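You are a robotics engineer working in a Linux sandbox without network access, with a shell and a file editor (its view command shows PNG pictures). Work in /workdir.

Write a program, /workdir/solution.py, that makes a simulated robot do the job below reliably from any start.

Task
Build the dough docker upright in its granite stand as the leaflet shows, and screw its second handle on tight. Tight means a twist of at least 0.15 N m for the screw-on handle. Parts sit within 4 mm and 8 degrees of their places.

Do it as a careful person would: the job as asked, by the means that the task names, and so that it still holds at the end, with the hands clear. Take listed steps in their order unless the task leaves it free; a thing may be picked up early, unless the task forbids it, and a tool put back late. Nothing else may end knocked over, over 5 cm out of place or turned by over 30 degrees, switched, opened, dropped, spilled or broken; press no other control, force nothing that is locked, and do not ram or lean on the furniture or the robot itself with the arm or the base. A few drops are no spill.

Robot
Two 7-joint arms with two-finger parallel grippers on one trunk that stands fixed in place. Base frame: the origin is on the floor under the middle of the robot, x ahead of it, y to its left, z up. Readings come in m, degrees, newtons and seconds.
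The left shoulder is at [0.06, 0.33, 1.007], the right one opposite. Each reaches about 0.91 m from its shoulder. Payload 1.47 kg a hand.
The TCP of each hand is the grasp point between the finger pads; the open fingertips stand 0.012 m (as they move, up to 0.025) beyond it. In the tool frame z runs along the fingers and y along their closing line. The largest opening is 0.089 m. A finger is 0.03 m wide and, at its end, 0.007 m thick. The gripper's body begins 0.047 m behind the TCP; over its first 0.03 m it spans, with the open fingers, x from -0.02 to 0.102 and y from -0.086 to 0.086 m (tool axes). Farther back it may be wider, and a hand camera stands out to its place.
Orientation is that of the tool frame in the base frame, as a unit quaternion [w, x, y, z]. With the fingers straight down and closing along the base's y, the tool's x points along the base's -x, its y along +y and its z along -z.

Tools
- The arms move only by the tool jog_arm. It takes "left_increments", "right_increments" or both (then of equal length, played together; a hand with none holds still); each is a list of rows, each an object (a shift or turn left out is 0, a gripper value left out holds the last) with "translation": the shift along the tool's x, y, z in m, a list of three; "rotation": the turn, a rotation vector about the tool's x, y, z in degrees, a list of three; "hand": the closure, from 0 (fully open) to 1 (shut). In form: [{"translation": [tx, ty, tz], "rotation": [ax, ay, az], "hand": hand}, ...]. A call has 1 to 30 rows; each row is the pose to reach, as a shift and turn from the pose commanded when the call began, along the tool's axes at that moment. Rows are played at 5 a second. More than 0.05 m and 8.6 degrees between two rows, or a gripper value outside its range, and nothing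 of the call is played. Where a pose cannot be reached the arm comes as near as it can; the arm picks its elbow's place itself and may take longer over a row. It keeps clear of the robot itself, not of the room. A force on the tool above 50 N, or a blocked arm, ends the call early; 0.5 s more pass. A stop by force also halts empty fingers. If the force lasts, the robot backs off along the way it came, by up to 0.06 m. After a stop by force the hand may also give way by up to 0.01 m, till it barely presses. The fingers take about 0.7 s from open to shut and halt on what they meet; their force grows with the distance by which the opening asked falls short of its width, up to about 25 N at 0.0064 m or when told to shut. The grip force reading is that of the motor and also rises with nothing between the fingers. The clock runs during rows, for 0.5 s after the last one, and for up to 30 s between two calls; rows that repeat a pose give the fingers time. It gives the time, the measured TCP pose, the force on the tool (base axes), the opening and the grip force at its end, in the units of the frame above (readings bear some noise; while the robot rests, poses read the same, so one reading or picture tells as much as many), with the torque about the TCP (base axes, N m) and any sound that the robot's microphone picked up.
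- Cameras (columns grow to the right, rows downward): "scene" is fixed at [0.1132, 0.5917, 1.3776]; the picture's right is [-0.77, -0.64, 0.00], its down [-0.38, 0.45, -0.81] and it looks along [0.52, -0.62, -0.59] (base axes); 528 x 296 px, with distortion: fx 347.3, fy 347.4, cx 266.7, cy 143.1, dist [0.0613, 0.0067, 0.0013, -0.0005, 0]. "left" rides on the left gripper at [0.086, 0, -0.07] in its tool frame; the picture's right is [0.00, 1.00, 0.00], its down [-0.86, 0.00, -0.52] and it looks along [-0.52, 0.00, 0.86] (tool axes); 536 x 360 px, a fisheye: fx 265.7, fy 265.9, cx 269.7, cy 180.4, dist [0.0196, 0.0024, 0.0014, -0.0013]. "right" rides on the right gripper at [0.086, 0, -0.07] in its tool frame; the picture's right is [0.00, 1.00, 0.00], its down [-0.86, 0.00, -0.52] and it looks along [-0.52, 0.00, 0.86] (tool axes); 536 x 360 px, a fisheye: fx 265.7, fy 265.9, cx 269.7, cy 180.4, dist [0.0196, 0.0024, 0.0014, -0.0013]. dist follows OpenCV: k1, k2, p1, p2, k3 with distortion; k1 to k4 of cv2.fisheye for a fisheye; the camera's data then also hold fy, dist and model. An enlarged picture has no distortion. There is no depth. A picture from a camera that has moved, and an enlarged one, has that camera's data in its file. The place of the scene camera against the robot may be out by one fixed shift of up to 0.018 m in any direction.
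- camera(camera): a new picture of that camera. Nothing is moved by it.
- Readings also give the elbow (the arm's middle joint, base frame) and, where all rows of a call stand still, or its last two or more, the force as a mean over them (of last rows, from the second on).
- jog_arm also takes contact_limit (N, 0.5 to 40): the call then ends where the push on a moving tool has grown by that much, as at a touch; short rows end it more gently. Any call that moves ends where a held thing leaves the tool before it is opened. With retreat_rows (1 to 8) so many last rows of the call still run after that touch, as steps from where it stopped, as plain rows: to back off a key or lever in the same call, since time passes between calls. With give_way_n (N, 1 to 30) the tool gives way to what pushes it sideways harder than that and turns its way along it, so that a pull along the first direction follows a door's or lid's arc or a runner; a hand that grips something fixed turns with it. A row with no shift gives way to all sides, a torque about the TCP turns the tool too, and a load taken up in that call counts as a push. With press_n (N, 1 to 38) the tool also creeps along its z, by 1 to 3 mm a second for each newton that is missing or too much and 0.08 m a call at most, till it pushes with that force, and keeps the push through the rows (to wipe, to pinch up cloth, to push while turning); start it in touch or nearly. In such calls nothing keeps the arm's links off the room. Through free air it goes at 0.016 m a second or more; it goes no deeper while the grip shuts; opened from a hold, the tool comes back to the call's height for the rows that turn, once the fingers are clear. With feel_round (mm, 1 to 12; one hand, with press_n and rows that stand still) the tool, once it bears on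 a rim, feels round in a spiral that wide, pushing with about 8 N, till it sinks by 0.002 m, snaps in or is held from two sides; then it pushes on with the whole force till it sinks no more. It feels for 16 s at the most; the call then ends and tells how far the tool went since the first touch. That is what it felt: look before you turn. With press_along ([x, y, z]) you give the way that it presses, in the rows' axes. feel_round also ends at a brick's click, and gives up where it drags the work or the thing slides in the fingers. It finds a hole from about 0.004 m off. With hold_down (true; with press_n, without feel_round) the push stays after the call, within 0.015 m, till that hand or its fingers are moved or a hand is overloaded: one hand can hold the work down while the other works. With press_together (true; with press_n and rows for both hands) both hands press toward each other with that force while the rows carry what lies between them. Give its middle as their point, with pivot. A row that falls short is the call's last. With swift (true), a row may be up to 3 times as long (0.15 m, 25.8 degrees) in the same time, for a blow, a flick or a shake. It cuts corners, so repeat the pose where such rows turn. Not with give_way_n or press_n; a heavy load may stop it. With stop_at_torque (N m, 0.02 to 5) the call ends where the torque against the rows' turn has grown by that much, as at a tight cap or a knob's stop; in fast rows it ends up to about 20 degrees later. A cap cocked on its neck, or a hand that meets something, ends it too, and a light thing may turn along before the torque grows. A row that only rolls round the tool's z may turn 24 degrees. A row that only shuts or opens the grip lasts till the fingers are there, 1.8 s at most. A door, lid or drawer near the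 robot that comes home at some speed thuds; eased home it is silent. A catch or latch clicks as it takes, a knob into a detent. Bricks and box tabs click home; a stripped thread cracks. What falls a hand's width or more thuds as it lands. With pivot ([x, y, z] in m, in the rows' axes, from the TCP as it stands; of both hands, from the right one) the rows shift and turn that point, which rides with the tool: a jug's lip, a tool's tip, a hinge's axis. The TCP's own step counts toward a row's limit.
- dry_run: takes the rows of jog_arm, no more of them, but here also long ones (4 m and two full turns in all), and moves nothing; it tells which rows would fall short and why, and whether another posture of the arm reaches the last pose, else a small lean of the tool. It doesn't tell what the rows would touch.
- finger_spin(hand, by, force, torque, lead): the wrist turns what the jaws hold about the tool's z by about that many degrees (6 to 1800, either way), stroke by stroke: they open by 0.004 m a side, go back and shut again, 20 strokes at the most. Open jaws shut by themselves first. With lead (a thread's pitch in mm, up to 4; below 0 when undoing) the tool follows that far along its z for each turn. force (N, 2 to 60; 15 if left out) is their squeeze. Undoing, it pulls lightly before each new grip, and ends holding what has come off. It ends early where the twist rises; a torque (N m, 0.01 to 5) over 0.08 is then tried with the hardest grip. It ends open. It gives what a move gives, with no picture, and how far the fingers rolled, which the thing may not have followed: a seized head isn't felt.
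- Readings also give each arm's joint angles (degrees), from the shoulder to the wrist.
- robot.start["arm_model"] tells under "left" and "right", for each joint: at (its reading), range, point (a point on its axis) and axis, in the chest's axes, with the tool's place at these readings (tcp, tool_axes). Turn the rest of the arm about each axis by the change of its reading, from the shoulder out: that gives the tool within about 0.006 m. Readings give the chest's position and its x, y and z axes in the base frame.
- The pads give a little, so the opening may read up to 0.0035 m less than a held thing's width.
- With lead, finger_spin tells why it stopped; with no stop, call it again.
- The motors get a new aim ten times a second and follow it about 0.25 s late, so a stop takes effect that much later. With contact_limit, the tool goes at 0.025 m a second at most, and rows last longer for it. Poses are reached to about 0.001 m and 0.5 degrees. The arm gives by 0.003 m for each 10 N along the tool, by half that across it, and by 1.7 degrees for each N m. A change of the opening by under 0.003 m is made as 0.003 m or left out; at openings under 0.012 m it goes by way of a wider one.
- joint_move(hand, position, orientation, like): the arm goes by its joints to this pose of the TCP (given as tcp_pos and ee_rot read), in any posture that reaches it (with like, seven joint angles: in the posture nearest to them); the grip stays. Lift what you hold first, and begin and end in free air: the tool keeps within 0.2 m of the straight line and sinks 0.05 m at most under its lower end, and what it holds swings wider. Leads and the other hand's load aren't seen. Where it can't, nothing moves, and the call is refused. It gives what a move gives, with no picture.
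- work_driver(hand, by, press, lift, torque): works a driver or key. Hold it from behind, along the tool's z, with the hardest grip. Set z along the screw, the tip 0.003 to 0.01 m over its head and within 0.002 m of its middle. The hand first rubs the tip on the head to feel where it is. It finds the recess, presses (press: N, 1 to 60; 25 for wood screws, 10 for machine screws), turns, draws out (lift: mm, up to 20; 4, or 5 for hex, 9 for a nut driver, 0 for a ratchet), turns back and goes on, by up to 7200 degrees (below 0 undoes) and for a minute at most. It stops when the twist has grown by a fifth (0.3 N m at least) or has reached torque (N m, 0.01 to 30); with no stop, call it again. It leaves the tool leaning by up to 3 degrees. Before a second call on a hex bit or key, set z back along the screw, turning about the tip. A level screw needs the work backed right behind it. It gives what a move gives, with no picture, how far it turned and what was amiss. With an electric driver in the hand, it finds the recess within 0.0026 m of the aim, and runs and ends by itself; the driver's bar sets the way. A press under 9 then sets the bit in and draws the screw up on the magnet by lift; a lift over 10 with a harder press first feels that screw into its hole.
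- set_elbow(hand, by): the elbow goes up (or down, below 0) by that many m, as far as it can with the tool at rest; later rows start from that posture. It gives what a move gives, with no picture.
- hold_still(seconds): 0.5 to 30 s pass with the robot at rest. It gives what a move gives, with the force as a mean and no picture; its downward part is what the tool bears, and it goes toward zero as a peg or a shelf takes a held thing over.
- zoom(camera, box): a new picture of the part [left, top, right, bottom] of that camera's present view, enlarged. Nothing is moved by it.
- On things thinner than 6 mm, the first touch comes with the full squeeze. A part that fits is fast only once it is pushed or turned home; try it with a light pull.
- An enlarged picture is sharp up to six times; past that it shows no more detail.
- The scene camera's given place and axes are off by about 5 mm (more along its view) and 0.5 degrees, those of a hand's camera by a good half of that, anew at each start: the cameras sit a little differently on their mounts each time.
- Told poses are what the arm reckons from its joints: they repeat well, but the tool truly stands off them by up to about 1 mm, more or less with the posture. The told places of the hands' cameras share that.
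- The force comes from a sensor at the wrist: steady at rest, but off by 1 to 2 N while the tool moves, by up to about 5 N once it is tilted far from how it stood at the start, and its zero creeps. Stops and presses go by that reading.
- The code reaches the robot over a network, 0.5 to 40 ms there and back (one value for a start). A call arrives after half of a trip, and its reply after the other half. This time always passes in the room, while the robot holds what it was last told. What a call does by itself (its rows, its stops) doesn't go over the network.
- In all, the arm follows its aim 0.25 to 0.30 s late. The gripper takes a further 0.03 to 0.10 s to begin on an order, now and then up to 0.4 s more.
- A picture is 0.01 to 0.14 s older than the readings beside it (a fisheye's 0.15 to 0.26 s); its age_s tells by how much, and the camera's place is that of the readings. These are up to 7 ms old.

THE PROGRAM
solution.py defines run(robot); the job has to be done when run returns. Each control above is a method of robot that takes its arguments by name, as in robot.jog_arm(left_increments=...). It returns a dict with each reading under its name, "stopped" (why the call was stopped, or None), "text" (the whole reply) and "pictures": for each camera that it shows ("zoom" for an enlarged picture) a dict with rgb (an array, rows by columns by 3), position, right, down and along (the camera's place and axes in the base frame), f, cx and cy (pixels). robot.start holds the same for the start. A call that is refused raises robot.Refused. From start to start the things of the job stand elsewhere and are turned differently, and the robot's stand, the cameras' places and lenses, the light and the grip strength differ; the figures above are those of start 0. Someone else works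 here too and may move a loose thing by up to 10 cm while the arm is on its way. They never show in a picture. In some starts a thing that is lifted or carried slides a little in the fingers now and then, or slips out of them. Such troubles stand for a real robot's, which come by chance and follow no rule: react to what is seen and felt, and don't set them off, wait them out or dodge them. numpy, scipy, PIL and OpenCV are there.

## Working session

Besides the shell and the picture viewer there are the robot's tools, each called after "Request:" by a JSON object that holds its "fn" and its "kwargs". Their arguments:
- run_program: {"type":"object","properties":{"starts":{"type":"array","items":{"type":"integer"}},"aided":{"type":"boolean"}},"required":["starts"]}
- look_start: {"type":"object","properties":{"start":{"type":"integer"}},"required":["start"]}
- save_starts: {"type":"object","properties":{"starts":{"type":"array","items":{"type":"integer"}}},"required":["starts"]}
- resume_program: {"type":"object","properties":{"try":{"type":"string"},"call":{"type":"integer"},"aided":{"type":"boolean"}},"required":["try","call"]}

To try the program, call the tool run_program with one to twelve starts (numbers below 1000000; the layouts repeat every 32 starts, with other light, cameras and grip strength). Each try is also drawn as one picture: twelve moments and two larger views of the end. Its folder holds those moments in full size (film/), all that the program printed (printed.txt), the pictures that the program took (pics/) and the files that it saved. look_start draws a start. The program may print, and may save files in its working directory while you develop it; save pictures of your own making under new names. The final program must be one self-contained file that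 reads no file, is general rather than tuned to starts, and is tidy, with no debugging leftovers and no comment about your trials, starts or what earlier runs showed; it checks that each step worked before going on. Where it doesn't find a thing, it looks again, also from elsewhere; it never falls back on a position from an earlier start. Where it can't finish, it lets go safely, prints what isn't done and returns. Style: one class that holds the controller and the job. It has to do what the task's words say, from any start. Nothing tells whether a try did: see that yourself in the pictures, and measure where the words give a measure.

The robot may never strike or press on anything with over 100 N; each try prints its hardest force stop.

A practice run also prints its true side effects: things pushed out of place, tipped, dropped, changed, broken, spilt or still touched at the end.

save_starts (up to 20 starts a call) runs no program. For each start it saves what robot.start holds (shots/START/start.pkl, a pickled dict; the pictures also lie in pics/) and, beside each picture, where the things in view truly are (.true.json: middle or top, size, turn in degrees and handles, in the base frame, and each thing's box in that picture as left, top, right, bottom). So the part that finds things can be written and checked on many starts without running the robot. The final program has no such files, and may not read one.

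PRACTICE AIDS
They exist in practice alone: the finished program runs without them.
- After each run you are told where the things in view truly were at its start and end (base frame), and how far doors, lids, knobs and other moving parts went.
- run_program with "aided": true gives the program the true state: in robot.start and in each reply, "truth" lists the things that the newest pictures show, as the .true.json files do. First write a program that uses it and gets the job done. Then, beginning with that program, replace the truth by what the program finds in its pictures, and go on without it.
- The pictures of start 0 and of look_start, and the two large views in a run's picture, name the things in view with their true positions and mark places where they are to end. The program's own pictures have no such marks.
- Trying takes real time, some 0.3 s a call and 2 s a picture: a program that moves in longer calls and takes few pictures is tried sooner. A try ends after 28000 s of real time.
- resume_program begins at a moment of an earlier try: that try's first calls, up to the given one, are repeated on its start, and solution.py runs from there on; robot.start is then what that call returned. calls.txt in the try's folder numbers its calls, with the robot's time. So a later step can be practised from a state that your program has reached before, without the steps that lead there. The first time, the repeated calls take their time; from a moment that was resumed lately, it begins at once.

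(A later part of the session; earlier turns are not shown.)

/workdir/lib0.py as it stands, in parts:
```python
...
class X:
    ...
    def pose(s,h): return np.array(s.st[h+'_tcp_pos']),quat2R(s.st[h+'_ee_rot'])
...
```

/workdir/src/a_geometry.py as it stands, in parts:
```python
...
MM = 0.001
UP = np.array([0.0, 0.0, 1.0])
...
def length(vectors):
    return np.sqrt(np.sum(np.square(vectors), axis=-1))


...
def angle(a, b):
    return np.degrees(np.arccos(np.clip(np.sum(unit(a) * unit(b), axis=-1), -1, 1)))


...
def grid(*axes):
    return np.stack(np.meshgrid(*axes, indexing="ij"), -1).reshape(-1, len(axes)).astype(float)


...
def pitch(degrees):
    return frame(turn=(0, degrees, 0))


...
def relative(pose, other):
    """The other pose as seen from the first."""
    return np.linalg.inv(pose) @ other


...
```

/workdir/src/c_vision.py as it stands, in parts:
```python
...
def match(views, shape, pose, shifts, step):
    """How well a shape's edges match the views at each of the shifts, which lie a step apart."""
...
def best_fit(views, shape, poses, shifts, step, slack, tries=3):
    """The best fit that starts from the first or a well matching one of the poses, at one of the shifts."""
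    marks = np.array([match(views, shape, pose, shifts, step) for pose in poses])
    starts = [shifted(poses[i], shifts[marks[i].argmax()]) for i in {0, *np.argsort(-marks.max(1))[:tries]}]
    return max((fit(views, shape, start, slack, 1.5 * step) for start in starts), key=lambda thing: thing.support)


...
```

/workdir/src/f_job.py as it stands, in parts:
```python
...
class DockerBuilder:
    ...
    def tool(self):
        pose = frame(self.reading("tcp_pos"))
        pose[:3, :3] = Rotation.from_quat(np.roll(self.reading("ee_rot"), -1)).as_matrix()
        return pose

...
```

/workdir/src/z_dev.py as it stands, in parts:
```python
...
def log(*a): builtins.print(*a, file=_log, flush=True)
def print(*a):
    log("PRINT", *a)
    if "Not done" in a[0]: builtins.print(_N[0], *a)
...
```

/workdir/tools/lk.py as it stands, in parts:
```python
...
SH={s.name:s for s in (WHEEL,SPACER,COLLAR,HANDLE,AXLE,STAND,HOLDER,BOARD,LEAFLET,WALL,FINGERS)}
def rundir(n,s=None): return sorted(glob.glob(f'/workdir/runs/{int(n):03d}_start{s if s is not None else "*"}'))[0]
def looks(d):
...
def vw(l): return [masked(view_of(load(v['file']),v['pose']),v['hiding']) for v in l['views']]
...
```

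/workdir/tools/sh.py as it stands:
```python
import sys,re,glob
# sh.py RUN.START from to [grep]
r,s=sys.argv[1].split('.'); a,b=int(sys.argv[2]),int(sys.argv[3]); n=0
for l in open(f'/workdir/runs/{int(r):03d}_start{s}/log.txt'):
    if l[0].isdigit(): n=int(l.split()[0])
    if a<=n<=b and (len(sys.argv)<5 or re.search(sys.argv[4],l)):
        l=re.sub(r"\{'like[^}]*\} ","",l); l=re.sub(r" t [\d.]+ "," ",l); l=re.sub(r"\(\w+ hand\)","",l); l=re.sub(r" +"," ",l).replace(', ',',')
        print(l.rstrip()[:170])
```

```bash
cd /workdir/tools; cat t29.py | head -30; cat > t33.py <<'EOF'
from lk import *
L=looks(rundir(23,70))
for l in L:
    if l['kind']!='in_fingers': continue
    views=vw(l); name,pose=l['args'][0]; part=Record(shape=SH[name],pose=pose); tool=l['tool']
    tr=[t for t in l['truth'] if 'axle' in t['name']] if l['truth'] else []
    shifts = grid(np.arange(-6, 7) * MM, [0], np.arange(-6, 7) * MM) @ tool[:3, :3].T
    out=[]
    for swing in (-24,-20,-16,-12,-8,-4,0,4,8,12,16,20,24):
        p=tool@pitch(swing)@relative(tool,pose)
        r=best_fit(views,part.shape,[p],shifts,MM,(0.002,0.002,0.002,4,4,4))
        out.append(f"{swing}:{r.support:.2f}/{angle(r.pose[:3,2],UP):.0f}")
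    print(l['n'],'true',tr and tr[0]['tilt'],'found %.2f'%l['found'][0][2],' '.join(out))
EOF
python t33.py
```

```text
from lk import *
ims=[]
for a in sys.argv[1:]:
    r,n=a.split(':'); l=[l for l in looks(rundir(*r.split('.'))) if l['n']==int(n) and l['kind']=='in_fingers'][0]
    name,pose=l['args'][0]; tool=l['args'][1]; sh=SH[name]; v=vw(l)
    for t in (things(l)[0],in_fingers(v,Record(shape=sh,pose=pose),tool)):
        im=draw(v[0],[t],gamma=0.7); cv2.putText(im,a+' %.2f'%t.support,(5,25),0,0.8,(0,255,255),2); ims.append(im)
tile(ims,4,size=400)
95 true 19 found 0.10 -24:0.23/23 -20:0.18/19 -16:0.15/15 -12:0.11/12 -8:0.18/9 -4:0.14/4 0:0.14/0 4:0.14/4 8:0.21/8 12:0.28/12 16:0.30/17 20:0.40/20 24:0.21/24
99 true 18 found 0.10 -24:0.19/23 -20:0.18/19 -16:0.16/17 -12:0.16/12 -8:0.15/7 -4:0.14/4 0:0.22/1 4:0.20/4 8:0.16/8 12:0.29/12 16:0.33/17 20:0.39/20 24:0.31/24
112 true 18 found 0.09 -24:0.14/24 -20:0.12/19 -16:0.12/16 -12:0.13/12 -8:0.13/7 -4:0.14/4 0:0.14/0 4:0.17/4 8:0.15/8 12:0.29/12 16:0.26/16 20:0.37/20 24:0.32/24
153 true 5 found 0.46 -24:0.39/23 -20:0.46/20 -16:0.42/16 -12:0.43/13 -8:0.47/8 -4:0.51/4 0:0.50/1 4:0.49/4 8:0.39/8 12:0.47/11 16:0.30/16 20:0.24/20 24:0.23/24
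160 true 5 found 0.46 -24:0.29/24 -20:0.33/20 -16:0.39/14 -12:0.41/11 -8:0.38/7 -4:0.47/4 0:0.45/0 4:0.47/4 8:0.44/8 12:0.46/12 16:0.22/15 20:0.21/20 24:0.21/24
```

```bash
cd /workdir; for d in runs/02[0-3]_start*; do grep -e "plan_pick axle" -e "in_fingers axle" $d/log.txt | sed -E 's/.*plan_pick axle w 0.01 (.).* tilt ([0-9]+) at \[(.*)\].*/| \1 t\2 [\3]/; s/.*in_fingers axle.*sup ([0-9.]+) tilt ([0-9.]+).*ERR (\[.*\]) T([0-9]+).*/s\1 \2~T\4/' | tr -s ' ' | tr '\n' ' ' | sed "s#^#${d:5} #" | cut -c1-330; echo; done | grep -v -E '^[^|]*\| [lr] t(25|35) \[[^|]*$' | grep -v '^$'
```

```text
020_start9 | l t65 [-0.0174 0.0046 0.1484] s0.55 0.1~T0 
021_start36 | r t25 [-0.0026 0.0026 0.193 ] | r t25 [-0.0037 0. 0.193 ] s0.63 0.5~T0 
021_start37 | r t25 [-0.0036 0.001 0.193 ] | r t75 [-0.0085 0. 0.1873] s0.00 0.1~T1 s0.00 0.1~T1 s0.00 0.1~T1 | l t25 [0. 0.0037 0.193 ] s0.65 0.0~T0 
021_start38 | r t75 [-0.0085 0. 0.1073] s0.81 0.1~T0 
021_start41 | l t65 [-0.0174 0.0046 0.1484] s0.58 0.5~T0 
021_start42 | r t85 [-0.0085 0.0023 0.1058] s0.62 0.9~T0 
021_start46 | r t25 [0. 0.0037 0.193 ] | r t45 [-0.006 -0.0016 0.1912] s0.20 0.3~T13 s0.21 0.1~T13 s0.20 0.1~T13 | l t75 [-0.0085 0. 0.1873] s0.00 0.1~T2 s0.00 0.1~T2 s0.00 0.1~T2 | l t25 [ 0.0037 -0. 0.193 ] s0.60 0.1~T0 
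022_start40 | r t25 [-0.0019 0.0032 0.193 ] | r t25 [0. 0.0037 0.193 ] s0.60 0.2~T0 
022_start65 | r t25 [-0.001 0.0036 0.193 ] | r t25 [-0.0036 -0.001 0.193 ] s0.62 0.6~T1 
022_start73 | r t75 [-0.0166 0.0096 0.1101] s0.74 0.5~T0 
022_start74 | r t85 [-0.0085 -0.0023 0.1058] s0.58 0.2~T1 
023_start70 | r t75 [-0.0143 0. 0.1088] | l t65 [-0.0216 0. 0.1151] s0.10 0.2~T19 s0.10 0.2~T18 s0.09 0.2~T18 | r t75 [-0.0143 0. 0.1088] s0.46 0.6~T5 s0.46 0.1~T5 
```

```bash
cd /workdir; python tools/sh.py 23.99 268 277 | cut -c1-230; echo ...; python tools/sh.py 23.99 355 600 'wheel|PRINT|plan_|contact|hand' | grep -v -e scene_in -e best_fit | cut -c1-200 | head -60
```

```text
268 joint_move l [0.7907,0.2359,0.8545] q [-3,49,1,76,64,48,-104] w 0.0888 F [0.3,0.3,-0.7] Tz -0.05
269 hold_still l {} [0.7908,0.2358,0.8545] q [-3,49,1,76,64,48,-104] w 0.0888 F [0.26,0.23,-0.71] Tz -0.07
270 zoom left {'box': [214,123,328,236]}
 best_fit spiked wheel [0.8275 0.1704 0.7529] sup 0.88 tilt 0.5 hd 135.0 ERR [-0.5 0.4 0.9] T0 Y-165.0
 settled spiked wheel [0.8276 0.1703 0.7526] sup 0.87 tilt 0.6 hd 135.0 ERR [-0.4 0.3 0.6] T0 Y-165.0
 > plan_pick spiked wheel w 0.055 left cost 1.80 tilt 25 at [0.0005 0.0008 0.0275] cpu 1.5
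271 joint_move l [0.8021,0.164,0.8301] q [15,53,-1,68,-18,38,42] w 0.0888 F [0.3,0.3,-0.5] Tz -0.02
272 hold_still l {} [0.8019,0.1642,0.83] q [16,53,-1,68,-18,38,42] w 0.0888 F [0.33,0.3,-0.64] Tz -0.03
273 zoom left {'box': [207,118,338,249]}
 best_fit spiked wheel [0.8278 0.1703 0.7526] sup 0.90 tilt 0.7 hd 135.0 ERR [-0.2 0.3 0.6] T0 Y-165.0
 settled spiked wheel [0.8268 0.1703 0.7507] sup 0.67 tilt 13.0 hd 134.1 ERR [-1.2 0.3 -1.3] T0 Y-165.0
274 jog_arm l {'n': 1,'hand': 0.21} [0.8019,0.1643,0.83] q [16,53,-1,68,-18,38,42] w 0.0701 F [0.4,0.4,-0.5] Tz -0.03
275 jog_arm l {'n': 2} [0.8186,0.1661,0.8082] q [14,78,2,22,-13,68,32] w 0.0701 F [0.5,0.7,-0.6] Tz -0.02 left hand out of reach,approached as far as the arm can: row 2 (
PRINT spiked wheel: the arm was held up
276 jog_arm l {'n': 2} [0.8037,0.1594,0.8668] q [15,63,2,40,-12,65,34] w 0.0701 F [0.3,0.1,-0.4] Tz 0.0
277 jog_arm l {'n': 1,'hand': 0.0} [0.8038,0.1596,0.8674] q [15,63,2,40,-12,65,34] w 0.0888 F [0.6,0.1,-0.3] Tz 0.0
...
 in_fingers spiked wheel [ 0.6617 -0.1259 0.9746] sup 0.67 tilt 1.2 hd 90.0 ERR [ 0.7 -0.9 0.6] T2 Y150.0
 level_fit spiked wheel [ 0.7053 -0.114 0.899 ] sup 0.70 tilt 0.0 hd 60.2 ERR [-0.7 -1. -0. ] T0 Y150.0
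359 jog_arm r {'contact_limit': 4,'n': 14} [0.7049,-0.1147,0.993] q [19,30,-1,77,0,58,3] w 0.0419 F [0.3,0.7,-0.3] Tz -0.04 STOP stopped in row 2 : the held thing left th
PRINT spiked wheel: it left the fingers
 level_fit spiked wheel [ 0.7087 -0.1126 0.917 ] sup 0.28 tilt 0.0 hd 60.7 ERR [ 2.7 0.4 18. ] T0 Y150.0
363 jog_arm r {'n': 1,'hand': 0.0} [0.6893,-0.1196,1.0508] q [19,26,-1,74,0,65,3] w 0.0888 F [0.3,1.0,0.0] Tz -0.07
 level_fit spiked wheel [ 0.7099 -0.1105 0.917 ] sup 0.35 tilt 0.0 hd 60.2 ERR [ 3.9 2.5 18. ] T0 Y150.0
 level_fit spiked wheel [ 0.7058 -0.1113 0.917 ] sup 0.30 tilt 0.0 hd 67.6 ERR [-0.2 1.7 18. ] T0 Y150.0
 level_fit spiked wheel [ 0.7091 -0.1149 0.917 ] sup 0.30 tilt 0.0 hd 55.1 ERR [ 3.1 -1.9 18. ] T0 Y150.0
PRINT spiked wheel: it isn't in its place
 settled spiked wheel [0.5251 0.3322 0.7525] sup 0.74 tilt 17.1 hd -166.9 ERR [ 0.1 -0.8 1.5] T19 Y-49.0
 > plan_pick spiked wheel w 0.055 right cost 2.21 tilt 20 at [0.0002 0.0001 0.0271] cpu 0.9
 settled spiked wheel [0.5248 0.3326 0.7515] sup 0.75 tilt 14.9 hd -167.6 ERR [-0.2 -0.4 0.5] T19 Y-49.0
400 jog_arm r {'n': 1,'hand': 0.21} [0.4868,0.3187,0.8231] q [61,55,-2,68,-35,33,41] w 0.0696 F [0.5,1.3,0.0] Tz -0.1
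402 jog_arm r {'contact_limit': 5,'n': 8} [0.5193,0.3328,0.7731] q [58,70,1,50,-31,36,35] w 0.0696 F [0.4,1.1,0.1] Tz -0.08
403 jog_arm r {'n': 1,'hand': 0.53} [0.5191,0.333,0.7753] q [58,69,1,50,-31,36,36] w 0.0488 F [0.0,1.5,2.5] Tz -0.09
404 jog_arm r {'n': 1,'hand': 0.21} [0.5186,0.3326,0.773] q [58,70,0,50,-31,36,36] w 0.0701 F [0.4,1.2,-0.2] Tz -0.09
PRINT spiked wheel: the fingers didn't close on it
406 jog_arm r {'n': 1,'hand': 0.0} [0.4896,0.3188,0.8236] q [60,56,0,66,-32,34,39] w 0.0888 F [0.4,1.0,-0.1] Tz -0.07
 settled spiked wheel [0.5228 0.3373 0.7518] sup 0.76 tilt 15.6 hd 11.2 ERR [-0.2 -0.7 1.8] T17 Y-51.0
 > plan_pick spiked wheel w 0.055 right cost 2.18 tilt 20 at [-0.0002 -0.0001 0.0271] cpu 1.0
 settled spiked wheel [0.5226 0.3373 0.751 ] sup 0.75 tilt 13.8 hd 10.8 ERR [-0.4 -0.7 1. ] T17 Y-51.0
433 jog_arm r {'n': 1,'hand': 0.21} [0.4861,0.324,0.8231] q [61,57,-1,65,-33,36,41] w 0.0701 F [0.2,1.1,0.0] Tz -0.09
435 jog_arm r {'contact_limit': 5,'n': 8} [0.5167,0.3365,0.7724] q [58,72,1,46,-30,39,36] w 0.0701 F [0.1,1.0,0.0] Tz -0.09
436 jog_arm r {'n': 1,'hand': 0.53} [0.5167,0.337,0.7744] q [58,71,1,46,-30,39,36] w 0.0488 F [0.3,0.7,2.4] Tz -0.09
437 jog_arm r {'n': 1,'hand': 0.21} [0.5168,0.3369,0.7732] q [58,71,1,46,-30,39,36] w 0.0701 F [0.2,1.0,0.0] Tz -0.09
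PRINT spiked wheel: the fingers didn't close on it
439 jog_arm r {'n': 1,'hand': 0.0} [0.4884,0.3238,0.824] q [60,57,0,64,-32,36,40] w 0.0888 F [0.3,1.1,0.0] Tz -0.08
 settled spiked wheel [0.7639 0.0625 0.7491] sup 0.83 tilt 9.5 hd -0.8 ERR [-0.1 -0.5 1.1] T171 Y-91.0
 > plan_pick spiked wheel w 0.055 left cost 1.91 tilt 25 at [-0.0005 0.0008 0.0275] cpu 1.4
 settled spiked wheel [0.7636 0.0621 0.7491] sup 0.83 tilt 9.5 hd -0.7 ERR [-0.4 -0.9 1.1] T171 Y-91.0
465 jog_arm l {'n': 1,'hand': 0.21} [0.7513,0.0725,0.8295] q [18,52,0,68,11,46,-50] w 0.0701 F [0.4,0.0,-0.5] Tz -0.02
467 jog_arm l {'contact_limit': 5,'n': 8} [0.7633,0.0595,0.7721] q [19,61,0,60,11,43,-49] w 0.0701 F [0.3,0.2,-0.7] Tz -0.02
468 jog_arm l {'n': 1,'hand': 0.53} [0.7632,0.059,0.7747] q [19,61,0,61,11,43,-49] w 0.048 F [-0.1,0.3,3.4] Tz -0.04
469 jog_arm l {'n': 1,'hand': 0.21} [0.7631,0.0591,0.7746] q [19,61,0,61,11,43,-49] w 0.0701 F [0.9,-0.1,-0.5] Tz -0.03
PRINT spiked wheel: the fingers didn't close on it
471 jog_arm l {'n': 1,'hand': 0.0} [0.7499,0.0719,0.8295] q [18,51,1,68,10,45,-50] w 0.0888 F [0.3,0.0,-0.5] Tz -0.02
 settled spiked wheel [0.7681 0.0628 0.7491] sup 0.84 tilt 9.6 hd -3.3 ERR [ 0.1 -0.2 1.1] T171 Y-93.0
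 > plan_pick spiked wheel w 0.055 left cost 2.02 tilt 25 at [-0.0008 0.0005 0.0275] cpu 1.5
 settled spiked wheel [0.7676 0.0626 0.7491] sup 0.83 tilt 9.5 hd -3.2 ERR [-0.4 -0.4 1.1] T171 Y-93.0
498 jog_arm l {'n': 1,'hand': 0.21} [0.7461,0.0643,0.8275] q [22,48,0,78,-6,34,-9] w 0.0701 F [0.8,-0.2,-0.8] Tz -0.01
500 jog_arm l {'contact_limit': 5,'n': 8} [0.7673,0.059,0.772] q [21,58,0,68,-6,33,-9] w 0.0701 F [0.2,-0.4,-0.7] Tz 0.01
501 jog_arm l {'n': 1,'hand': 0.53} [0.7666,0.0574,0.7743] q [22,58,0,69,-6,32,-8] w 0.0483 F [1.6,-1.9,1.7] Tz -0.11
502 jog_arm l {'n': 1,'hand': 0.21} [0.7665,0.0593,0.7721] q [21,58,0,69,-6,32,-9] w 0.0704 F [0.1,-0.2,-0.8] Tz -0.01
PRINT spiked wheel: the fingers didn't close on it
504 jog_arm l {'n': 1,'hand': 0.0} [0.7454,0.0637,0.828] q [22,48,0,78,-6,34,-9] w 0.0888 F [0.1,-0.2,-0.5] Tz -0.01
 settled spiked wheel [0.521 0.34 0.7515] sup 0.81 tilt 14.8 hd 10.1 ERR [ 0. -1. 1.5] T16 Y-52.0
 > plan_pick spiked wheel w 0.055 right cost 2.09 tilt 20 at [-0.0002 -0.0001 0.0271] cpu 1.1
 settled spiked wheel [0.5212 0.3404 0.7508] sup 0.73 tilt 13.3 hd 9.7 ERR [ 0.2 -0.6 0.8] T16 Y-52.0
532 jog_arm r {'n': 1,'hand': 0.21} [0.4853,0.3266,0.8238] q [61,58,-2,64,-31,36,41] w 0.0701 F [0.5,1.3,-0.1] Tz -0.09
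534 jog_arm r {'contact_limit': 5,'n': 8} [0.516,0.3403,0.7732] q [59,73,0,44,-28,40,36] w 0.0701 F [0.2,1.2,-0.1] Tz -0.08
535 jog_arm r {'n': 1,'hand': 0.53} [0.516,0.3404,0.7736] q [59,73,0,44,-28,40,36] w 0.0493 F [0.3,0.9,1.9] Tz -0.11
536 jog_arm r {'n': 1,'hand': 0.21} [0.5159,0.34,0.7724] q [59,73,0,44,-28,40,36] w 0.0701 F [0.3,1.4,0.0] Tz -0.1
PRINT spiked wheel: the fingers didn't close on it
538 jog_arm r {'n': 1,'hand': 0.0} [0.4876,0.3267,0.8241] q [60,58,-1,62,-29,37,40] w 0.0888 F [0.3,1.1,-0.1] Tz -0.08
 settled spiked wheel [0.52 0.3416 0.7511] sup 0.70 tilt 14.1 hd -142.1 ERR [ 0. -1.4 1.1] T15 Y-54.0
 > plan_pick spiked wheel w 0.055 right cost 2.28 tilt 20 at [ 0.0002 -0. 0.0271] cpu 1.0
 settled spiked wheel [0.52 0.3424 0.7505] sup 0.75 tilt 12.6 hd -142.7 ERR [ 0. -0.6 0.5] T15 Y-54.0
565 jog_arm r {'n': 1,'hand': 0.21} [0.4844,0.3296,0.823] q [61,59,0,60,-32,39,44] w 0.0701 F [0.5,1.2,0.0] Tz -0.07
567 jog_arm r {'contact_limit': 5,'n': 8} [0.5152,0.342,0.7733] q [59,75,2,40,-29,43,38] w 0.0701 F [0.6,1.3,0.0] Tz -0.09
```

```bash
cd /workdir; for d in runs/02[0-3]_start*; do grep -B12 "didn't close" $d/log.txt | grep -e settled -e "didn't close" -e "'n': 1, 'hand'" -e contact | sed -E "s/.*settled (.*) \[.*sup ([0-9.]+) tilt ([0-9.]+).*ERR (\[.*\]) T([0-9]+).*/\1 s\2 tilt \3~T\5 E\4/; s/^([0-9]+) jog_arm .*t [0-9.]+ \[.*, (.*)\] q .* w ([0-9.]+) F \[.*, (.*)\] Tz.*/(\1 z\2 w\3 F\4)/" | tr -s ' ' | tr '\n' ' ' | sed "s/PRINT[^(]*didn't close on it/\n/g" | sed "s#^#${d:5} #" | cut -c1-220; done | grep "w0"
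```

```text
020_start1 spiked wheel s0.87 tilt 0.0~T0 E[-0.1 -0. 0.5] spiked wheel s0.86 tilt 0.0~T0 E[-0.2 0.5 0.5] (105 z0.8319 w0.0699 F0.2) (107 z0.7746 w0.0699 F0.4) (108 z0.7753 w0.0 F2.4) (109 z0.7746 w0.0699 F0.1) 
020_start13  settled screw-on handle [0.4883 0.0599 0.7774] sup 0.49 tilt 18.7 hd 75.0   settled screw-on handle [0.4921 0.0716 0.7768] sup 0.44 tilt 31.2 hd 148.7  (431 z0.8673 w0.046 F-0.1) (433 z0.8039 w0.046 F0.0) (4
020_start14 spiked wheel s0.88 tilt 0.0~T0 E[-0.9 0.9 0.5] spiked wheel s0.88 tilt 0.0~T0 E[-0.2 0.6 0.5] (184 z0.8329 w0.0699 F0.1) (186 z0.7747 w0.0699 F0.0) (187 z0.7747 w0.0 F0.5) (188 z0.7747 w0.0699 F0.2) 
020_start15 red spacer s0.63 tilt 0.0~T0 E[-0.4 -0.5 0.5] red spacer s0.65 tilt 0.1~T0 E[-0.7 -0.4 0.5] (172 z0.8342 w0.0451 F-0.1) (174 z0.7782 w0.0451 F0.1) (175 z0.7779 w0.0 F0.1) (176 z0.7785 w0.0451 F0.1) 
020_start15   settled screw-on handle [0.5506 0.0109 0.7774] sup 0.48 tilt 18.6 hd 76.3   settled screw-on handle [0.5589 0.0027 0.775 ] sup 0.79 tilt 0.0 hd 119.2  (445 z0.8546 w0.0465 F0.1) (447 z0.8044 w0.0459 F0.2) (
020_start3 red spacer s0.68 tilt 0.1~T0 E[0.4 0.9 0.5] red spacer s0.67 tilt 0.0~T0 E[0.7 0.7 0.5] (183 z0.8353 w0.0452 F-1.5) (185 z0.7773 w0.0452 F-1.4) (186 z0.7773 w0.0 F-1.4) (187 z0.7773 w0.0449 F-1.4) 
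020_start4  settled screw-on handle [ 0.6969 -0.0272 0.7774] sup 0.45 tilt 19.5 hd 132.7   settled screw-on handle [ 0.7002 -0.0317 0.7775] sup 0.48 tilt 23.2 hd 63.5  (392 z0.8661 w0.0463 F0.2) (394 z0.8058 w0.0463 F-0.
021_start33 (468 z1.12 w0.0888 F0.2) spiked wheel s0.87 tilt 15.2~T19 E[-1.7 1.4 0.6] (472 z0.8176 w0.0699 F-0.3) (474 z0.775 w0.0699 F-0.1) (475 z0.7768 w0.0484 F2.4) (476 z0.7737 w0.0705 F-0.4) 
021_start34 red spacer s0.69 tilt 0.0~T0 E[-0.1 0.3 0.5] red spacer s0.70 tilt 0.0~T0 E[0. 0.2 0.5] (303 z0.835 w0.0451 F-0.4) (305 z0.7766 w0.0451 F-0.1) (306 z0.7767 w0.0 F-0.1) (307 z0.7767 w0.0451 F-0.1) 
021_start35 spiked wheel s0.75 tilt 15.0~T19 E[-0.4 -0.5 0.6] (416 z0.8237 w0.0697 F0.4) (418 z0.773 w0.0697 F-0.2) (419 z0.7749 w0.0488 F3.5) (420 z0.7733 w0.0697 F0.0) 
021_start35  spiked wheel s0.77 tilt 13.4~T17 E[-1. -1.2 0.9] (458 z0.824 w0.0697 F0.0) (460 z0.7732 w0.0697 F-0.2) (461 z0.7752 w0.0484 F3.4) (462 z0.773 w0.07 F-0.2) 
021_start36 spiked wheel s0.87 tilt 0.0~T0 E[-0.4 0.3 0.5] spiked wheel s0.88 tilt 0.0~T0 E[0.3 0.6 0.5] (160 z0.8322 w0.0701 F0.1) (162 z0.7749 w0.0701 F0.0) (163 z0.7754 w0.0 F2.3) (164 z0.7745 w0.0703 F-0.1) 
021_start39 spiked wheel s0.85 tilt 16.2~T19 E[-1.1 -1.2 1.1] spiked wheel s0.80 tilt 16.1~T19 E[-1.2 -2.2 1.1] (186 z0.8326 w0.0698 F0.0) (188 z0.7729 w0.0698 F-0.3) (189 z0.781 w0.0324 F15.7) (190 z0.7808 w0.0698 F-0.3
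021_start41 spiked wheel s0.88 tilt 0.0~T0 E[ 0. -0.1 0.5] spiked wheel s0.89 tilt 0.0~T0 E[-0.5 -0. 0.5] (429 z0.8321 w0.07 F-1.1) (431 z0.7744 w0.07 F-0.8) (432 z0.7753 w0.0 F2.0) (433 z0.7742 w0.07 F-0.9) 
021_start45 spiked wheel s0.77 tilt 15.2~T16 E[0.3 0.5 1.6] (562 z0.8253 w0.0701 F-0.5) (564 z0.7715 w0.0701 F0.1) (565 z0.7788 w0.0 F-0.2) (566 z0.7793 w0.0701 F-0.5) 
022_start47 spiked wheel s0.80 tilt 15.9~T17 E[0.2 0.8 2. ] spiked wheel s0.82 tilt 13.8~T17 E[ 0. -0.5 1. ] (327 z0.8331 w0.0699 F-0.5) (329 z0.7728 w0.0699 F-0.2) (330 z0.7798 w0.0401 F7.5) (331 z0.7806 w0.0705 F-0.4) 
022_start67 (248 z1.1195 w0.0888 F0.1) spiked wheel s0.54 tilt 17.5~T19 E[-3.9 3.2 10.4] (252 z0.8404 w0.0699 F-0.3) (254 z0.782 w0.0699 F-0.1) (255 z0.7829 w0.042 F1.4) (256 z0.782 w0.0699 F-0.1) 
023_start47 spiked wheel s0.90 tilt 0.0~T0 E[-0.1 0.6 0.5] spiked wheel s0.89 tilt 0.0~T0 E[-0.2 0.2 0.5] (61 z0.8322 w0.0699 F-0.6) (63 z0.7748 w0.0699 F-0.6) (64 z0.7748 w0.042 F-0.6) (65 z0.7748 w0.0699 F-0.5) 
023_start71 spiked wheel s0.87 tilt 0.0~T0 E[-0.6 -0.4 0.5] spiked wheel s0.89 tilt 0.0~T0 E[-0.4 -0.2 0.5] (61 z0.8327 w0.0699 F0.4) (63 z0.7741 w0.0699 F0.3) (64 z0.7746 w0.0422 F1.6) (65 z0.7745 w0.0699 F0.5) 
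023_start99 spiked wheel s0.75 tilt 14.9~T19 E[-0.2 -0.4 0.5] (400 z0.8231 w0.0696 F0.0) (402 z0.7731 w0.0696 F0.1) (403 z0.7753 w0.0488 F2.5) (404 z0.773 w0.0701 F-0.2) 
023_start99  spiked wheel s0.75 tilt 13.8~T17 E[-0.4 -0.7 1. ] (433 z0.8231 w0.0701 F0.0) (435 z0.7724 w0.0701 F0.0) (436 z0.7744 w0.0488 F2.4) (437 z0.7732 w0.0701 F0.0) 
023_start99  spiked wheel s0.83 tilt 9.5~T171 E[-0.1 -0.5 1.1] spiked wheel s0.83 tilt 9.5~T171 E[-0.4 -0.9 1.1] (465 z0.8295 w0.0701 F-0.5) (467 z0.7721 w0.0701 F-0.7) (468 z0.7747 w0.048 F3.4) (469 z0.7746 w0.0701 F-0.
023_start99  spiked wheel s0.84 tilt 9.6~T171 E[ 0.1 -0.2 1.1] spiked wheel s0.83 tilt 9.5~T171 E[-0.4 -0.4 1.1] (498 z0.8275 w0.0701 F-0.8) (500 z0.772 w0.0701 F-0.7) (501 z0.7743 w0.0483 F1.7) (502 z0.7721 w0.0704 F-0.
023_start99  spiked wheel s0.73 tilt 13.3~T16 E[ 0.2 -0.6 0.8] (532 z0.8238 w0.0701 F-0.1) (534 z0.7732 w0.0701 F-0.1) (535 z0.7736 w0.0493 F1.9) (536 z0.7724 w0.0701 F0.0) 
```

```bash
cd /workdir; for d in runs/02[23]_start*; do grep "'hand': 0.53" $d/log.txt | sed -E "s/.* w ([0-9.]+) F \[.*, (.*)\] Tz.*/\1/" ; done | sort | uniq -c | tr '\n' ';' | tr -s ' '; echo; python tools/sh.py 23.99 566 580 | cut -c1-200
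```

```text
 1 0.0401; 2 0.042; 1 0.0422; 1 0.048; 1 0.0483; 2 0.0488; 1 0.0493; 35 0.0542; 57 0.0543; 28 0.0544; 21 0.0545; 1 0.0548; 2 0.0557; 1 0.0559; 6 0.056; 13 0.0561;
566 jog_arm r {'n': 2} [0.5001,0.3362,0.7984] q [59,66,1,52,-30,41,41] w 0.0701 F [0.4,1.1,-0.1] Tz -0.09
567 jog_arm r {'contact_limit': 5,'n': 8} [0.5152,0.342,0.7733] q [59,75,2,40,-29,43,38] w 0.0701 F [0.6,1.3,0.0] Tz -0.09
568 jog_arm r {'n': 1,'hand': 0.53} [0.515,0.3422,0.7722] q [59,75,1,39,-29,43,38] w 0.0557 F [0.5,1.3,-0.1] Tz -0.08
569 jog_arm r {'n': 2} [0.5051,0.3385,0.8321] q [59,65,2,49,-29,45,39] w 0.0557 F [0.6,1.3,0.0] Tz -0.09
 > plan_delivery final True cost 0.03 place [ 0.7049 -0.1135 0.9155] q [ 16. 17. -0. 96. 6. 47. -17.] cpu 0.3
570 joint_move r [0.6656,-0.1352,0.9966] q [16,18,1,96,6,47,-17] w 0.0557 F [0.1,0.8,0.0] Tz -0.04
571 hold_still r {} [0.6655,-0.1352,0.9968] q [16,18,1,96,6,47,-17] w 0.0557 F [0.09,0.9,-0.12] Tz -0.04
572 zoom right {'box': [153,76,394,317]}
 in_fingers spiked wheel [ 0.6662 -0.1346 0.974 ] sup 0.62 tilt 2.0 hd -149.8 ERR [ 0.2 -0.6 -0. ] T3 Y-60.0
 level_fit spiked wheel [ 0.7049 -0.1138 0.899 ] sup 0.69 tilt 0.0 hd 60.1 ERR [-1.1 -0.8 -0. ] T0 Y150.0
573 jog_arm r {'n': 2} [0.7055,-0.1144,0.9986] q [16,28,1,80,6,55,-15] w 0.0557 F [0.1,0.9,-0.2] Tz -0.04
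574 jog_arm r {'contact_limit': 4,'n': 14} [0.7055,-0.1144,0.9433] q [16,30,2,86,6,46,-16] w 0.0557 F [0.1,1.2,-0.1] Tz -0.06
575 jog_arm r {'n': 1,'hand': 0.21} [0.7055,-0.1144,0.9432] q [16,30,2,86,6,46,-16] w 0.0704 F [0.1,1.0,0.0] Tz -0.05
576 jog_arm r {'n': 2} [0.6898,-0.1253,1.0001] q [15,24,2,86,6,53,-16] w 0.0704 F [-0.1,1.1,0.7] Tz -0.05
577 hold_still r {} [0.6897,-0.1254,1.0] q [15,24,2,86,6,53,-16] w 0.0704 F [0.09,0.93,0.01] Tz -0.05
578 zoom right {'box': [206,110,338,241]}
 level_fit spiked wheel [ 0.7052 -0.1134 0.917 ] sup 0.73 tilt 0.0 hd 60.3 ERR [ 0.2 -0.4 -0. ] T0 Y-60.0
 > persist ======== built 12 setbacks 7 spiked wheel cpu 258.8
579 jog_arm r {'n': 1,'hand': 0.0} [0.6897,-0.1254,1.0001] q [15,24,2,86,6,53,-16] w 0.0883 F [0.1,0.9,0.0] Tz -0.04
580 joint_move r [0.6756,-0.5432,0.8614] q [-20,32,0,96,9,39,-27] w 0.0883 F [0.2,0.9,0.1] Tz -0.06
```

```bash
cd /workdir/tools; cat > t34.py <<'EOF'
from lk import *
import re
rows=[]
for d in sorted(glob.glob('/workdir/runs/02[0-3]_start*')):
    lines=open(d+'/log.txt').read().split('\n')
    for a,b in zip(lines,lines[1:]):
        m=re.match(r"\s+best_fit (spiked wheel|red spacer|steel collar) \[(.*?)\] sup (\S+) tilt (\S+) .*ERR \[(.*?)\] T(\d+)",a)
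        n=re.match(r"\s+settled (spiked wheel|red spacer|steel collar) \[(.*?)\] sup (\S+) tilt (\S+) .*ERR \[(.*?)\] T(\d+)",b)
        if m and n:
            T=int(m[6]); T=min(T,180-T); e1=np.array(m[5].split(),float); e2=np.array(n[5].split(),float)
            if length(e1)>15: continue
            rows.append((m[1][0:3],d[-11:],T,float(m[3]),float(m[4]),e1[2],float(n[3]),float(n[4]),e2[2]))
for k in ('spi','red','ste'):
    R=np.array([r[2:] for r in rows if r[0]==k]); flat=R[:,0]<3
    print(k,len(R),'flat: free tilt err p50/p95/max',np.percentile(R[flat,2],[50,95,100]).round(1),'z',np.percentile(R[flat,3],[2,50,98]).round(1),'settled tilt max',R[flat,5].max(),'z',np.percentile(R[flat,6],[0,50,100]))
    for r in rows:
        if r[0]==k and (r[2]>=3 or r[7]>3): print('  ',r[1],'T',r[2],'free s%.2f %.1f z%.1f'%r[3:6],' settled s%.2f %.1f z%.1f'%r[6:9])
EOF
python t34.py | head -120
```

```text
spi 777 flat: free tilt err p50/p95/max [0.2 0.5 3.2] z [-0.1  1.1  1.8] settled tilt max 13.0 z [-1.3  0.5  0.6]
   /020_start1 T 18 free s0.71 18.5 z0.8  settled s0.67 17.1 z1.5
   /020_start1 T 18 free s0.90 18.7 z0.8  settled s0.87 16.8 z1.4
   020_start12 T 21 free s0.70 21.4 z-0.0  settled s0.67 20.9 z2.1
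   020_start12 T 21 free s0.88 21.1 z0.9  settled s0.68 16.7 z0.3
   020_start13 T 18 free s0.71 17.8 z0.2  settled s0.64 16.4 z1.1
   020_start13 T 18 free s0.85 18.0 z0.9  settled s0.83 16.1 z1.0
   020_start13 T 21 free s0.68 21.4 z-0.2  settled s0.57 19.2 z1.3
   020_start13 T 21 free s0.88 21.4 z1.6  settled s0.73 16.5 z0.2
   020_start14 T 12 free s0.87 12.1 z-0.7  settled s0.83 10.3 z0.4
   020_start14 T 12 free s0.85 12.2 z-0.5  settled s0.81 10.3 z0.4
   020_start15 T 17 free s0.85 16.9 z0.9  settled s0.83 16.2 z2.1
   020_start15 T 17 free s0.85 16.4 z0.9  settled s0.82 15.8 z2.0
   /020_start2 T 21 free s0.91 20.8 z0.1  settled s0.87 17.8 z0.8
   /020_start2 T 21 free s0.91 20.4 z-0.5  settled s0.85 17.6 z0.7
   /020_start3 T 19 free s0.81 18.9 z1.6  settled s0.76 17.9 z1.8
   /020_start3 T 19 free s0.88 19.2 z1.0  settled s0.85 17.1 z1.5
   /020_start3 T 19 free s0.72 19.1 z0.7  settled s0.65 17.5 z1.6
   /020_start3 T 19 free s0.85 19.1 z0.6  settled s0.77 17.0 z1.5
   /020_start4 T 17 free s0.83 16.7 z1.5  settled s0.80 15.5 z1.8
   /020_start4 T 17 free s0.84 16.4 z0.9  settled s0.80 15.3 z1.7
   /020_start5 T 18 free s0.87 18.3 z0.7  settled s0.86 17.2 z1.6
   /020_start5 T 18 free s0.88 18.5 z0.6  settled s0.85 16.9 z1.4
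   /020_start7 T 19 free s0.86 18.7 z0.6  settled s0.83 16.5 z1.2
   /020_start7 T 19 free s0.87 18.4 z0.1  settled s0.82 16.5 z1.2
   /020_start7 T 20 free s0.72 20.0 z0.8  settled s0.61 17.9 z1.7
   /020_start7 T 20 free s0.85 19.9 z0.8  settled s0.82 17.2 z1.5
   /020_start7 T 13 free s0.77 12.8 z0.3  settled s0.75 12.3 z1.3
   /020_start7 T 13 free s0.88 13.4 z0.4  settled s0.82 12.2 z1.3
   /020_start8 T 16 free s0.82 15.7 z0.8  settled s0.80 15.5 z1.8
   /020_start8 T 16 free s0.88 16.3 z0.3  settled s0.83 13.6 z0.9
   021_start33 T 12 free s0.85 11.4 z0.3  settled s0.84 11.0 z0.7
   021_start33 T 12 free s0.84 11.9 z0.5  settled s0.84 10.8 z0.7
   021_start33 T 19 free s0.84 18.2 z-0.3  settled s0.75 16.5 z1.2
   021_start33 T 19 free s0.89 19.1 z1.0  settled s0.87 15.2 z0.6
   021_start33 T 18 free s0.85 17.5 z-0.2  settled s0.77 15.7 z0.8
   021_start33 T 18 free s0.90 17.2 z0.5  settled s0.88 14.4 z0.3
   021_start34 T 21 free s0.90 20.4 z-0.2  settled s0.86 18.8 z1.3
   021_start34 T 21 free s0.91 20.2 z-0.7  settled s0.81 18.5 z1.1
   021_start34 T 90 free s0.63 89.8 z0.7  settled s0.63 89.8 z-0.4
   021_start34 T 90 free s0.21 65.7 z1.3  settled s0.17 12.4 z-17.6
   021_start34 T 90 free s0.23 69.0 z-5.3  settled s0.24 70.8 z-0.9
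   021_start34 T 90 free s0.22 36.4 z-6.6  settled s0.22 35.9 z-8.1
   021_start34 T 90 free s0.63 89.1 z1.8  settled s0.59 88.5 z-0.4
   021_start34 T 90 free s0.75 90.4 z1.0  settled s0.65 89.1 z-0.5
   021_start35 T 17 free s0.86 17.0 z1.4  settled s0.84 16.1 z2.0
   021_start35 T 17 free s0.87 17.1 z0.5  settled s0.83 15.4 z1.8
   021_start35 T 19 free s0.85 19.1 z0.9  settled s0.80 17.6 z1.7
   021_start35 T 19 free s0.87 19.2 z-0.3  settled s0.75 15.0 z0.6
   021_start35 T 17 free s0.84 16.9 z1.1  settled s0.79 15.5 z1.8
   021_start35 T 17 free s0.87 17.4 z0.0  settled s0.77 13.4 z0.9
   021_start35 T 16 free s0.84 16.4 z0.9  settled s0.81 15.0 z1.5
   021_start35 T 16 free s0.87 16.4 z-0.2  settled s0.78 13.0 z0.7
   021_start36 T 17 free s0.82 16.3 z0.9  settled s0.80 15.8 z1.9
   021_start36 T 17 free s0.81 17.0 z1.0  settled s0.78 15.7 z1.9
   021_start36 T 18 free s0.87 18.1 z0.6  settled s0.86 16.9 z1.4
   021_start36 T 18 free s0.84 18.1 z0.5  settled s0.81 16.8 z1.4
   021_start37 T 18 free s0.86 19.0 z1.2  settled s0.83 15.9 z1.0
   021_start37 T 18 free s0.87 18.8 z0.9  settled s0.80 15.7 z0.9
   021_start38 T 11 free s0.85 11.1 z1.4  settled s0.84 10.6 z1.6
   021_start38 T 11 free s0.86 11.9 z0.9  settled s0.84 9.6 z1.1
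   021_start38 T 14 free s0.89 14.5 z0.5  settled s0.88 13.7 z1.0
   021_start38 T 14 free s0.89 14.7 z0.1  settled s0.86 13.5 z0.9
   021_start38 T 13 free s0.91 13.4 z0.3  settled s0.89 11.2 z0.9
   021_start38 T 13 free s0.90 13.7 z0.4  settled s0.86 11.2 z0.8
   021_start39 T 19 free s0.88 18.8 z0.1  settled s0.85 16.2 z1.1
   021_start39 T 19 free s0.87 18.9 z-0.5  settled s0.80 16.1 z1.1
   021_start39 T 12 free s0.84 11.6 z-0.7  settled s0.79 12.1 z1.3
   021_start39 T 12 free s0.87 12.2 z-0.3  settled s0.83 10.9 z0.7
   021_start39 T 20 free s0.85 20.1 z-0.0  settled s0.78 18.2 z2.0
   021_start39 T 20 free s0.86 20.2 z0.1  settled s0.78 17.8 z1.8
   021_start45 T 21 free s0.84 21.1 z0.7  settled s0.67 17.4 z0.6
   021_start45 T 21 free s0.86 20.9 z0.4  settled s0.70 16.8 z0.3
   021_start45 T 16 free s0.86 16.1 z0.8  settled s0.83 15.4 z1.7
   021_start45 T 16 free s0.85 15.8 z0.5  settled s0.78 15.2 z1.6
   021_start45 T 16 free s0.85 16.0 z0.4  settled s0.80 15.4 z1.7
   021_start45 T 16 free s0.85 16.0 z0.5  settled s0.77 15.2 z1.6
   021_start45 T 17 free s0.84 16.6 z1.2  settled s0.81 16.0 z2.0
   021_start45 T 17 free s0.87 16.9 z0.7  settled s0.79 15.8 z1.9
   022_start40 T 16 free s0.84 16.0 z0.9  settled s0.82 15.2 z1.6
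   022_start40 T 16 free s0.87 16.6 z0.5  settled s0.83 14.1 z1.1
   022_start43 T 17 free s0.82 16.5 z1.2  settled s0.80 15.3 z1.7
   022_start43 T 17 free s0.85 17.5 z1.0  settled s0.82 15.2 z1.7
   022_start44 T 21 free s0.86 21.2 z0.4  settled s0.84 21.5 z2.0
   022_start44 T 21 free s0.88 21.5 z0.7  settled s0.83 18.6 z1.1
   022_start47 T 17 free s0.86 17.0 z0.1  settled s0.80 15.9 z2.0
   022_start47 T 17 free s0.88 16.9 z-0.3  settled s0.82 13.8 z1.0
   022_start47 T 15 free s0.86 14.9 z-1.0  settled s0.79 14.1 z1.2
   022_start47 T 15 free s0.88 15.3 z-0.9  settled s0.82 12.6 z0.5
   022_start65 T 19 free s0.86 18.3 z-0.2  settled s0.72 16.0 z1.0
   022_start65 T 19 free s0.89 18.0 z-0.4  settled s0.85 13.7 z-0.0
   022_start66 T 21 free s0.87 20.2 z0.6  settled s0.86 18.6 z1.2
   022_start66 T 21 free s0.89 20.5 z0.4  settled s0.86 18.2 z1.0
   022_start67 T 19 free s0.85 19.0 z1.3  settled s0.54 20.9 z10.2
   022_start67 T 19 free s0.87 19.5 z4.4  settled s0.54 17.5 z10.4
   022_start67 T 20 free s0.85 19.4 z1.4  settled s0.78 17.6 z1.7
   022_start67 T 20 free s0.86 20.0 z4.3  settled s0.78 20.9 z2.6
   022_start67 T 19 free s0.85 18.9 z1.0  settled s0.78 17.2 z1.5
   022_start67 T 19 free s0.88 19.2 z4.5  settled s0.72 16.8 z1.4
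   022_start77 T 21 free s0.85 20.9 z0.6  settled s0.67 17.0 z0.4
   022_start77 T 21 free s0.87 21.1 z0.8  settled s0.69 16.8 z0.4
   022_start77 T 18 free s0.86 17.8 z0.4  settled s0.81 16.6 z1.2
   022_start77 T 18 free s0.85 18.1 z0.3  settled s0.83 16.2 z1.1
   022_start78 T 90 free s0.36 80.5 z3.6  settled s0.36 80.5 z3.6
   022_start78 T 90 free s0.56 90.7 z2.2  settled s0.54 90.7 z-0.1
   022_start78 T 90 free s0.78 90.2 z0.8  settled s0.72 89.1 z-0.1
   023_start43 T 17 free s0.84 16.9 z1.2  settled s0.81 15.0 z1.6
   023_start43 T 17 free s0.84 17.0 z0.9  settled s0.81 15.0 z1.6
   023_start47 T 17 free s0.86 16.9 z0.0  settled s0.79 15.6 z1.8
   023_start47 T 17 free s0.88 17.1 z-0.5  settled s0.80 13.8 z1.0
   023_start68 T 17 free s0.83 16.6 z0.3  settled s0.76 15.8 z1.9
   023_start68 T 17 free s0.84 17.1 z-0.0  settled s0.76 13.8 z1.0
   023_start69 T 18 free s0.87 18.9 z0.4  settled s0.85 15.7 z0.9
   023_start69 T 18 free s0.88 18.2 z0.4  settled s0.84 15.5 z0.8
   023_start71 T 19 free s0.86 18.5 z0.7  settled s0.84 16.4 z1.2
   023_start71 T 19 free s0.84 18.9 z0.4  settled s0.81 16.3 z1.2
   023_start71 T 20 free s0.86 19.7 z0.2  settled s0.79 17.2 z1.5
   023_start71 T 20 free s0.87 19.8 z0.7  settled s0.83 17.1 z1.5
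   023_start72 T 16 free s0.84 15.9 z0.5  settled s0.79 14.8 z1.5
   023_start72 T 16 free s0.86 16.9 z0.2  settled s0.81 14.3 z1.3Traceback (most recent call last):
  File "/workdir/tools/t34.py", line 17, in <module>
    if r[0]==k and (r[2]>=3 or r[7]>3): print('  ',r[1],'T',r[2],'free s%.2f %.1f z%.1f'%r[3:6],' settled s%.2f %.1f z%.1f'%r[6:9])
                                        ~~~~~^^^^^^^^^^^^^^^^^^^^^^^^^^^^^^^^^^^^^^^^^^^^^^^^^^^^^^^^^^^^^^^^^^^^^^^^^^^^^^^^^^^^^^
BrokenPipeError: [Errno 32] Broken pipe
```

```bash
cd /workdir/tools; python t34.py > /tmp/t34.txt; grep -n -A45 "^red" /tmp/t34.txt | cut -d- -f2- | cut -c1-90 | head -75; cat > t35.py <<'EOF'
from lk import *
import re
seen=set()
for d in sorted(glob.glob('/workdir/runs/02[0-3]_start*')):
    for a in open(d+'/log.txt'):
        m=re.match(r"\s+best_fit (spiked wheel|red spacer|steel collar) \[(.*?)\] sup (\S+) tilt (\S+) .*ERR \[(.*?)\] T(\d+)",a)
        if m:
            T=int(m[6]); T=min(T,180-T); e=np.array(m[5].split(),float); p=np.array(m[2].split(),float)
            if length(e)<8 and 3<T<60: seen.add((m[1][:3],T,round(p[2]*1000-e[2]-740)))
print(sorted(seen))
EOF
python t35.py
```

```text
2.9  1.1  2.5] settled tilt max 0.1 z [0.5 0.5 0.5]
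   /020_start1 T 24 free s0.77 20.9 z-0.9  settled s0.75 21.3 z-0.4
   /020_start1 T 24 free s0.75 20.6 z0.9  settled s0.70 21.2 z-0.4
   020_start12 T 22 free s0.71 21.6 z-0.8  settled s0.65 23.8 z0.2
   020_start12 T 22 free s0.70 22.8 z0.3  settled s0.68 24.2 z0.3
   020_start13 T 21 free s0.69 23.5 z1.0  settled s0.69 19.9 z-0.7
   020_start13 T 21 free s0.73 18.4 z0.4  settled s0.72 23.5 z0.1
   020_start13 T 30 free s0.76 27.2 z1.6  settled s0.73 31.4 z0.7
   020_start13 T 30 free s0.70 28.3 z1.6  settled s0.67 31.3 z0.6
   020_start14 T 33 free s0.74 32.1 z-2.3  settled s0.61 30.3 z-0.6
   020_start14 T 33 free s0.74 30.2 z-0.6  settled s0.74 30.4 z-0.5
   020_start14 T 20 free s0.81 18.1 z0.4  settled s0.75 23.1 z1.0
   020_start14 T 20 free s0.69 19.9 z0.6  settled s0.69 19.6 z0.3
   020_start15 T 23 free s0.72 22.5 z0.2  settled s0.69 20.8 z-0.5
   020_start15 T 23 free s0.79 31.4 z-1.7  settled s0.72 22.0 z-0.2
   /020_start2 T 22 free s0.73 21.4 z-0.3  settled s0.72 21.1 z-0.4
   /020_start2 T 22 free s0.72 21.4 z-0.4  settled s0.72 21.4 z-0.3
   /020_start2 T 22 free s0.72 21.5 z-0.1  settled s0.71 21.7 z-0.3
   /020_start2 T 20 free s0.72 19.1 z0.7  settled s0.72 19.0 z0.1
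   /020_start2 T 20 free s0.74 31.1 z0.6  settled s0.71 19.6 z0.3
   /020_start3 T 25 free s0.74 27.3 z1.3  settled s0.74 28.5 z1.1
   /020_start3 T 25 free s0.74 25.0 z1.3  settled s0.69 28.3 z1.1
   /020_start4 T 23 free s0.71 22.4 z-0.7  settled s0.68 23.8 z0.2
   /020_start4 T 23 free s0.71 20.2 z0.6  settled s0.69 20.5 z-0.5
   /020_start5 T 24 free s0.69 23.9 z0.4  settled s0.69 23.3 z0.1
   /020_start5 T 24 free s0.75 24.6 z-0.1  settled s0.72 22.7 z-0.1
   /020_start8 T 21 free s0.73 19.5 z-2.0  settled s0.72 19.6 z-0.7
   /020_start8 T 21 free s0.75 32.1 z-2.6  settled s0.71 21.4 z-0.3
   /020_start9 T 22 free s0.72 21.0 z-1.7  settled s0.69 22.6 z-0.1
   /020_start9 T 22 free s0.77 41.8 z-2.1  settled s0.71 21.1 z-0.4
   021_start32 T 20 free s0.83 23.6 z-2.6  settled s0.77 20.5 z0.5
   021_start32 T 20 free s0.75 35.5 z-0.3  settled s0.73 21.2 z0.6
   021_start32 T 25 free s0.77 17.3 z0.6  settled s0.73 23.9 z0.2
   021_start32 T 25 free s0.76 21.6 z1.4  settled s0.70 24.0 z0.2
   021_start32 T 90 free s0.25 44.0 z-8.1  settled s0.20 0.0 z-10.5
   021_start32 T 90 free s0.62 19.6 z-5.2  settled s0.61 19.9 z-5.9
   021_start32 T 90 free s0.28 38.4 z-6.1  settled s0.23 0.0 z-10.5
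   021_start32 T 90 free s0.33 9.7 z-9.3  settled s0.31 0.0 z-10.5
   021_start32 T 90 free s0.26 21.9 z-10.8  settled s0.22 0.0 z-10.5
   021_start32 T 90 free s0.35 75.2 z-1.5  settled s0.35 75.7 z0.2
   021_start32 T 90 free s0.69 90.1 z0.4  settled s0.69 89.5 z-0.2
   021_start33 T 24 free s0.76 21.7 z-1.5  settled s0.72 20.2 z-0.6
   021_start33 T 24 free s0.75 20.8 z0.8  settled s0.71 23.1 z0.0
   021_start33 T 20 free s0.69 19.6 z1.6  settled s0.67 19.7 z0.3
   021_start33 T 20 free s0.69 17.8 z1.1  settled s0.69 19.9 z0.3
   021_start34 T 22 free s0.76 19.3 z-0.2  settled s0.75 19.8 z-0.7
[('red', 20, 9), ('red', 21, 10), ('red', 22, 10), ('red', 23, 10), ('red', 24, 10), ('red', 25, 10), ('red', 27, 11), ('red', 30, 11), ('red', 32, 12), ('red', 33, 12), ('spi', 9, 8), ('spi', 10, 8), ('spi', 11, 8), ('spi', 12, 9), ('spi', 13, 9), ('spi', 14, 10), ('spi', 15, 10), ('spi', 16, 10), ('spi', 17, 10), ('spi', 18, 11), ('spi', 19, 11), ('spi', 20, 11), ('spi', 21, 12), ('ste', 17, 9), ('ste', 21, 10), ('ste', 24, 11), ('ste', 25, 11)]
```

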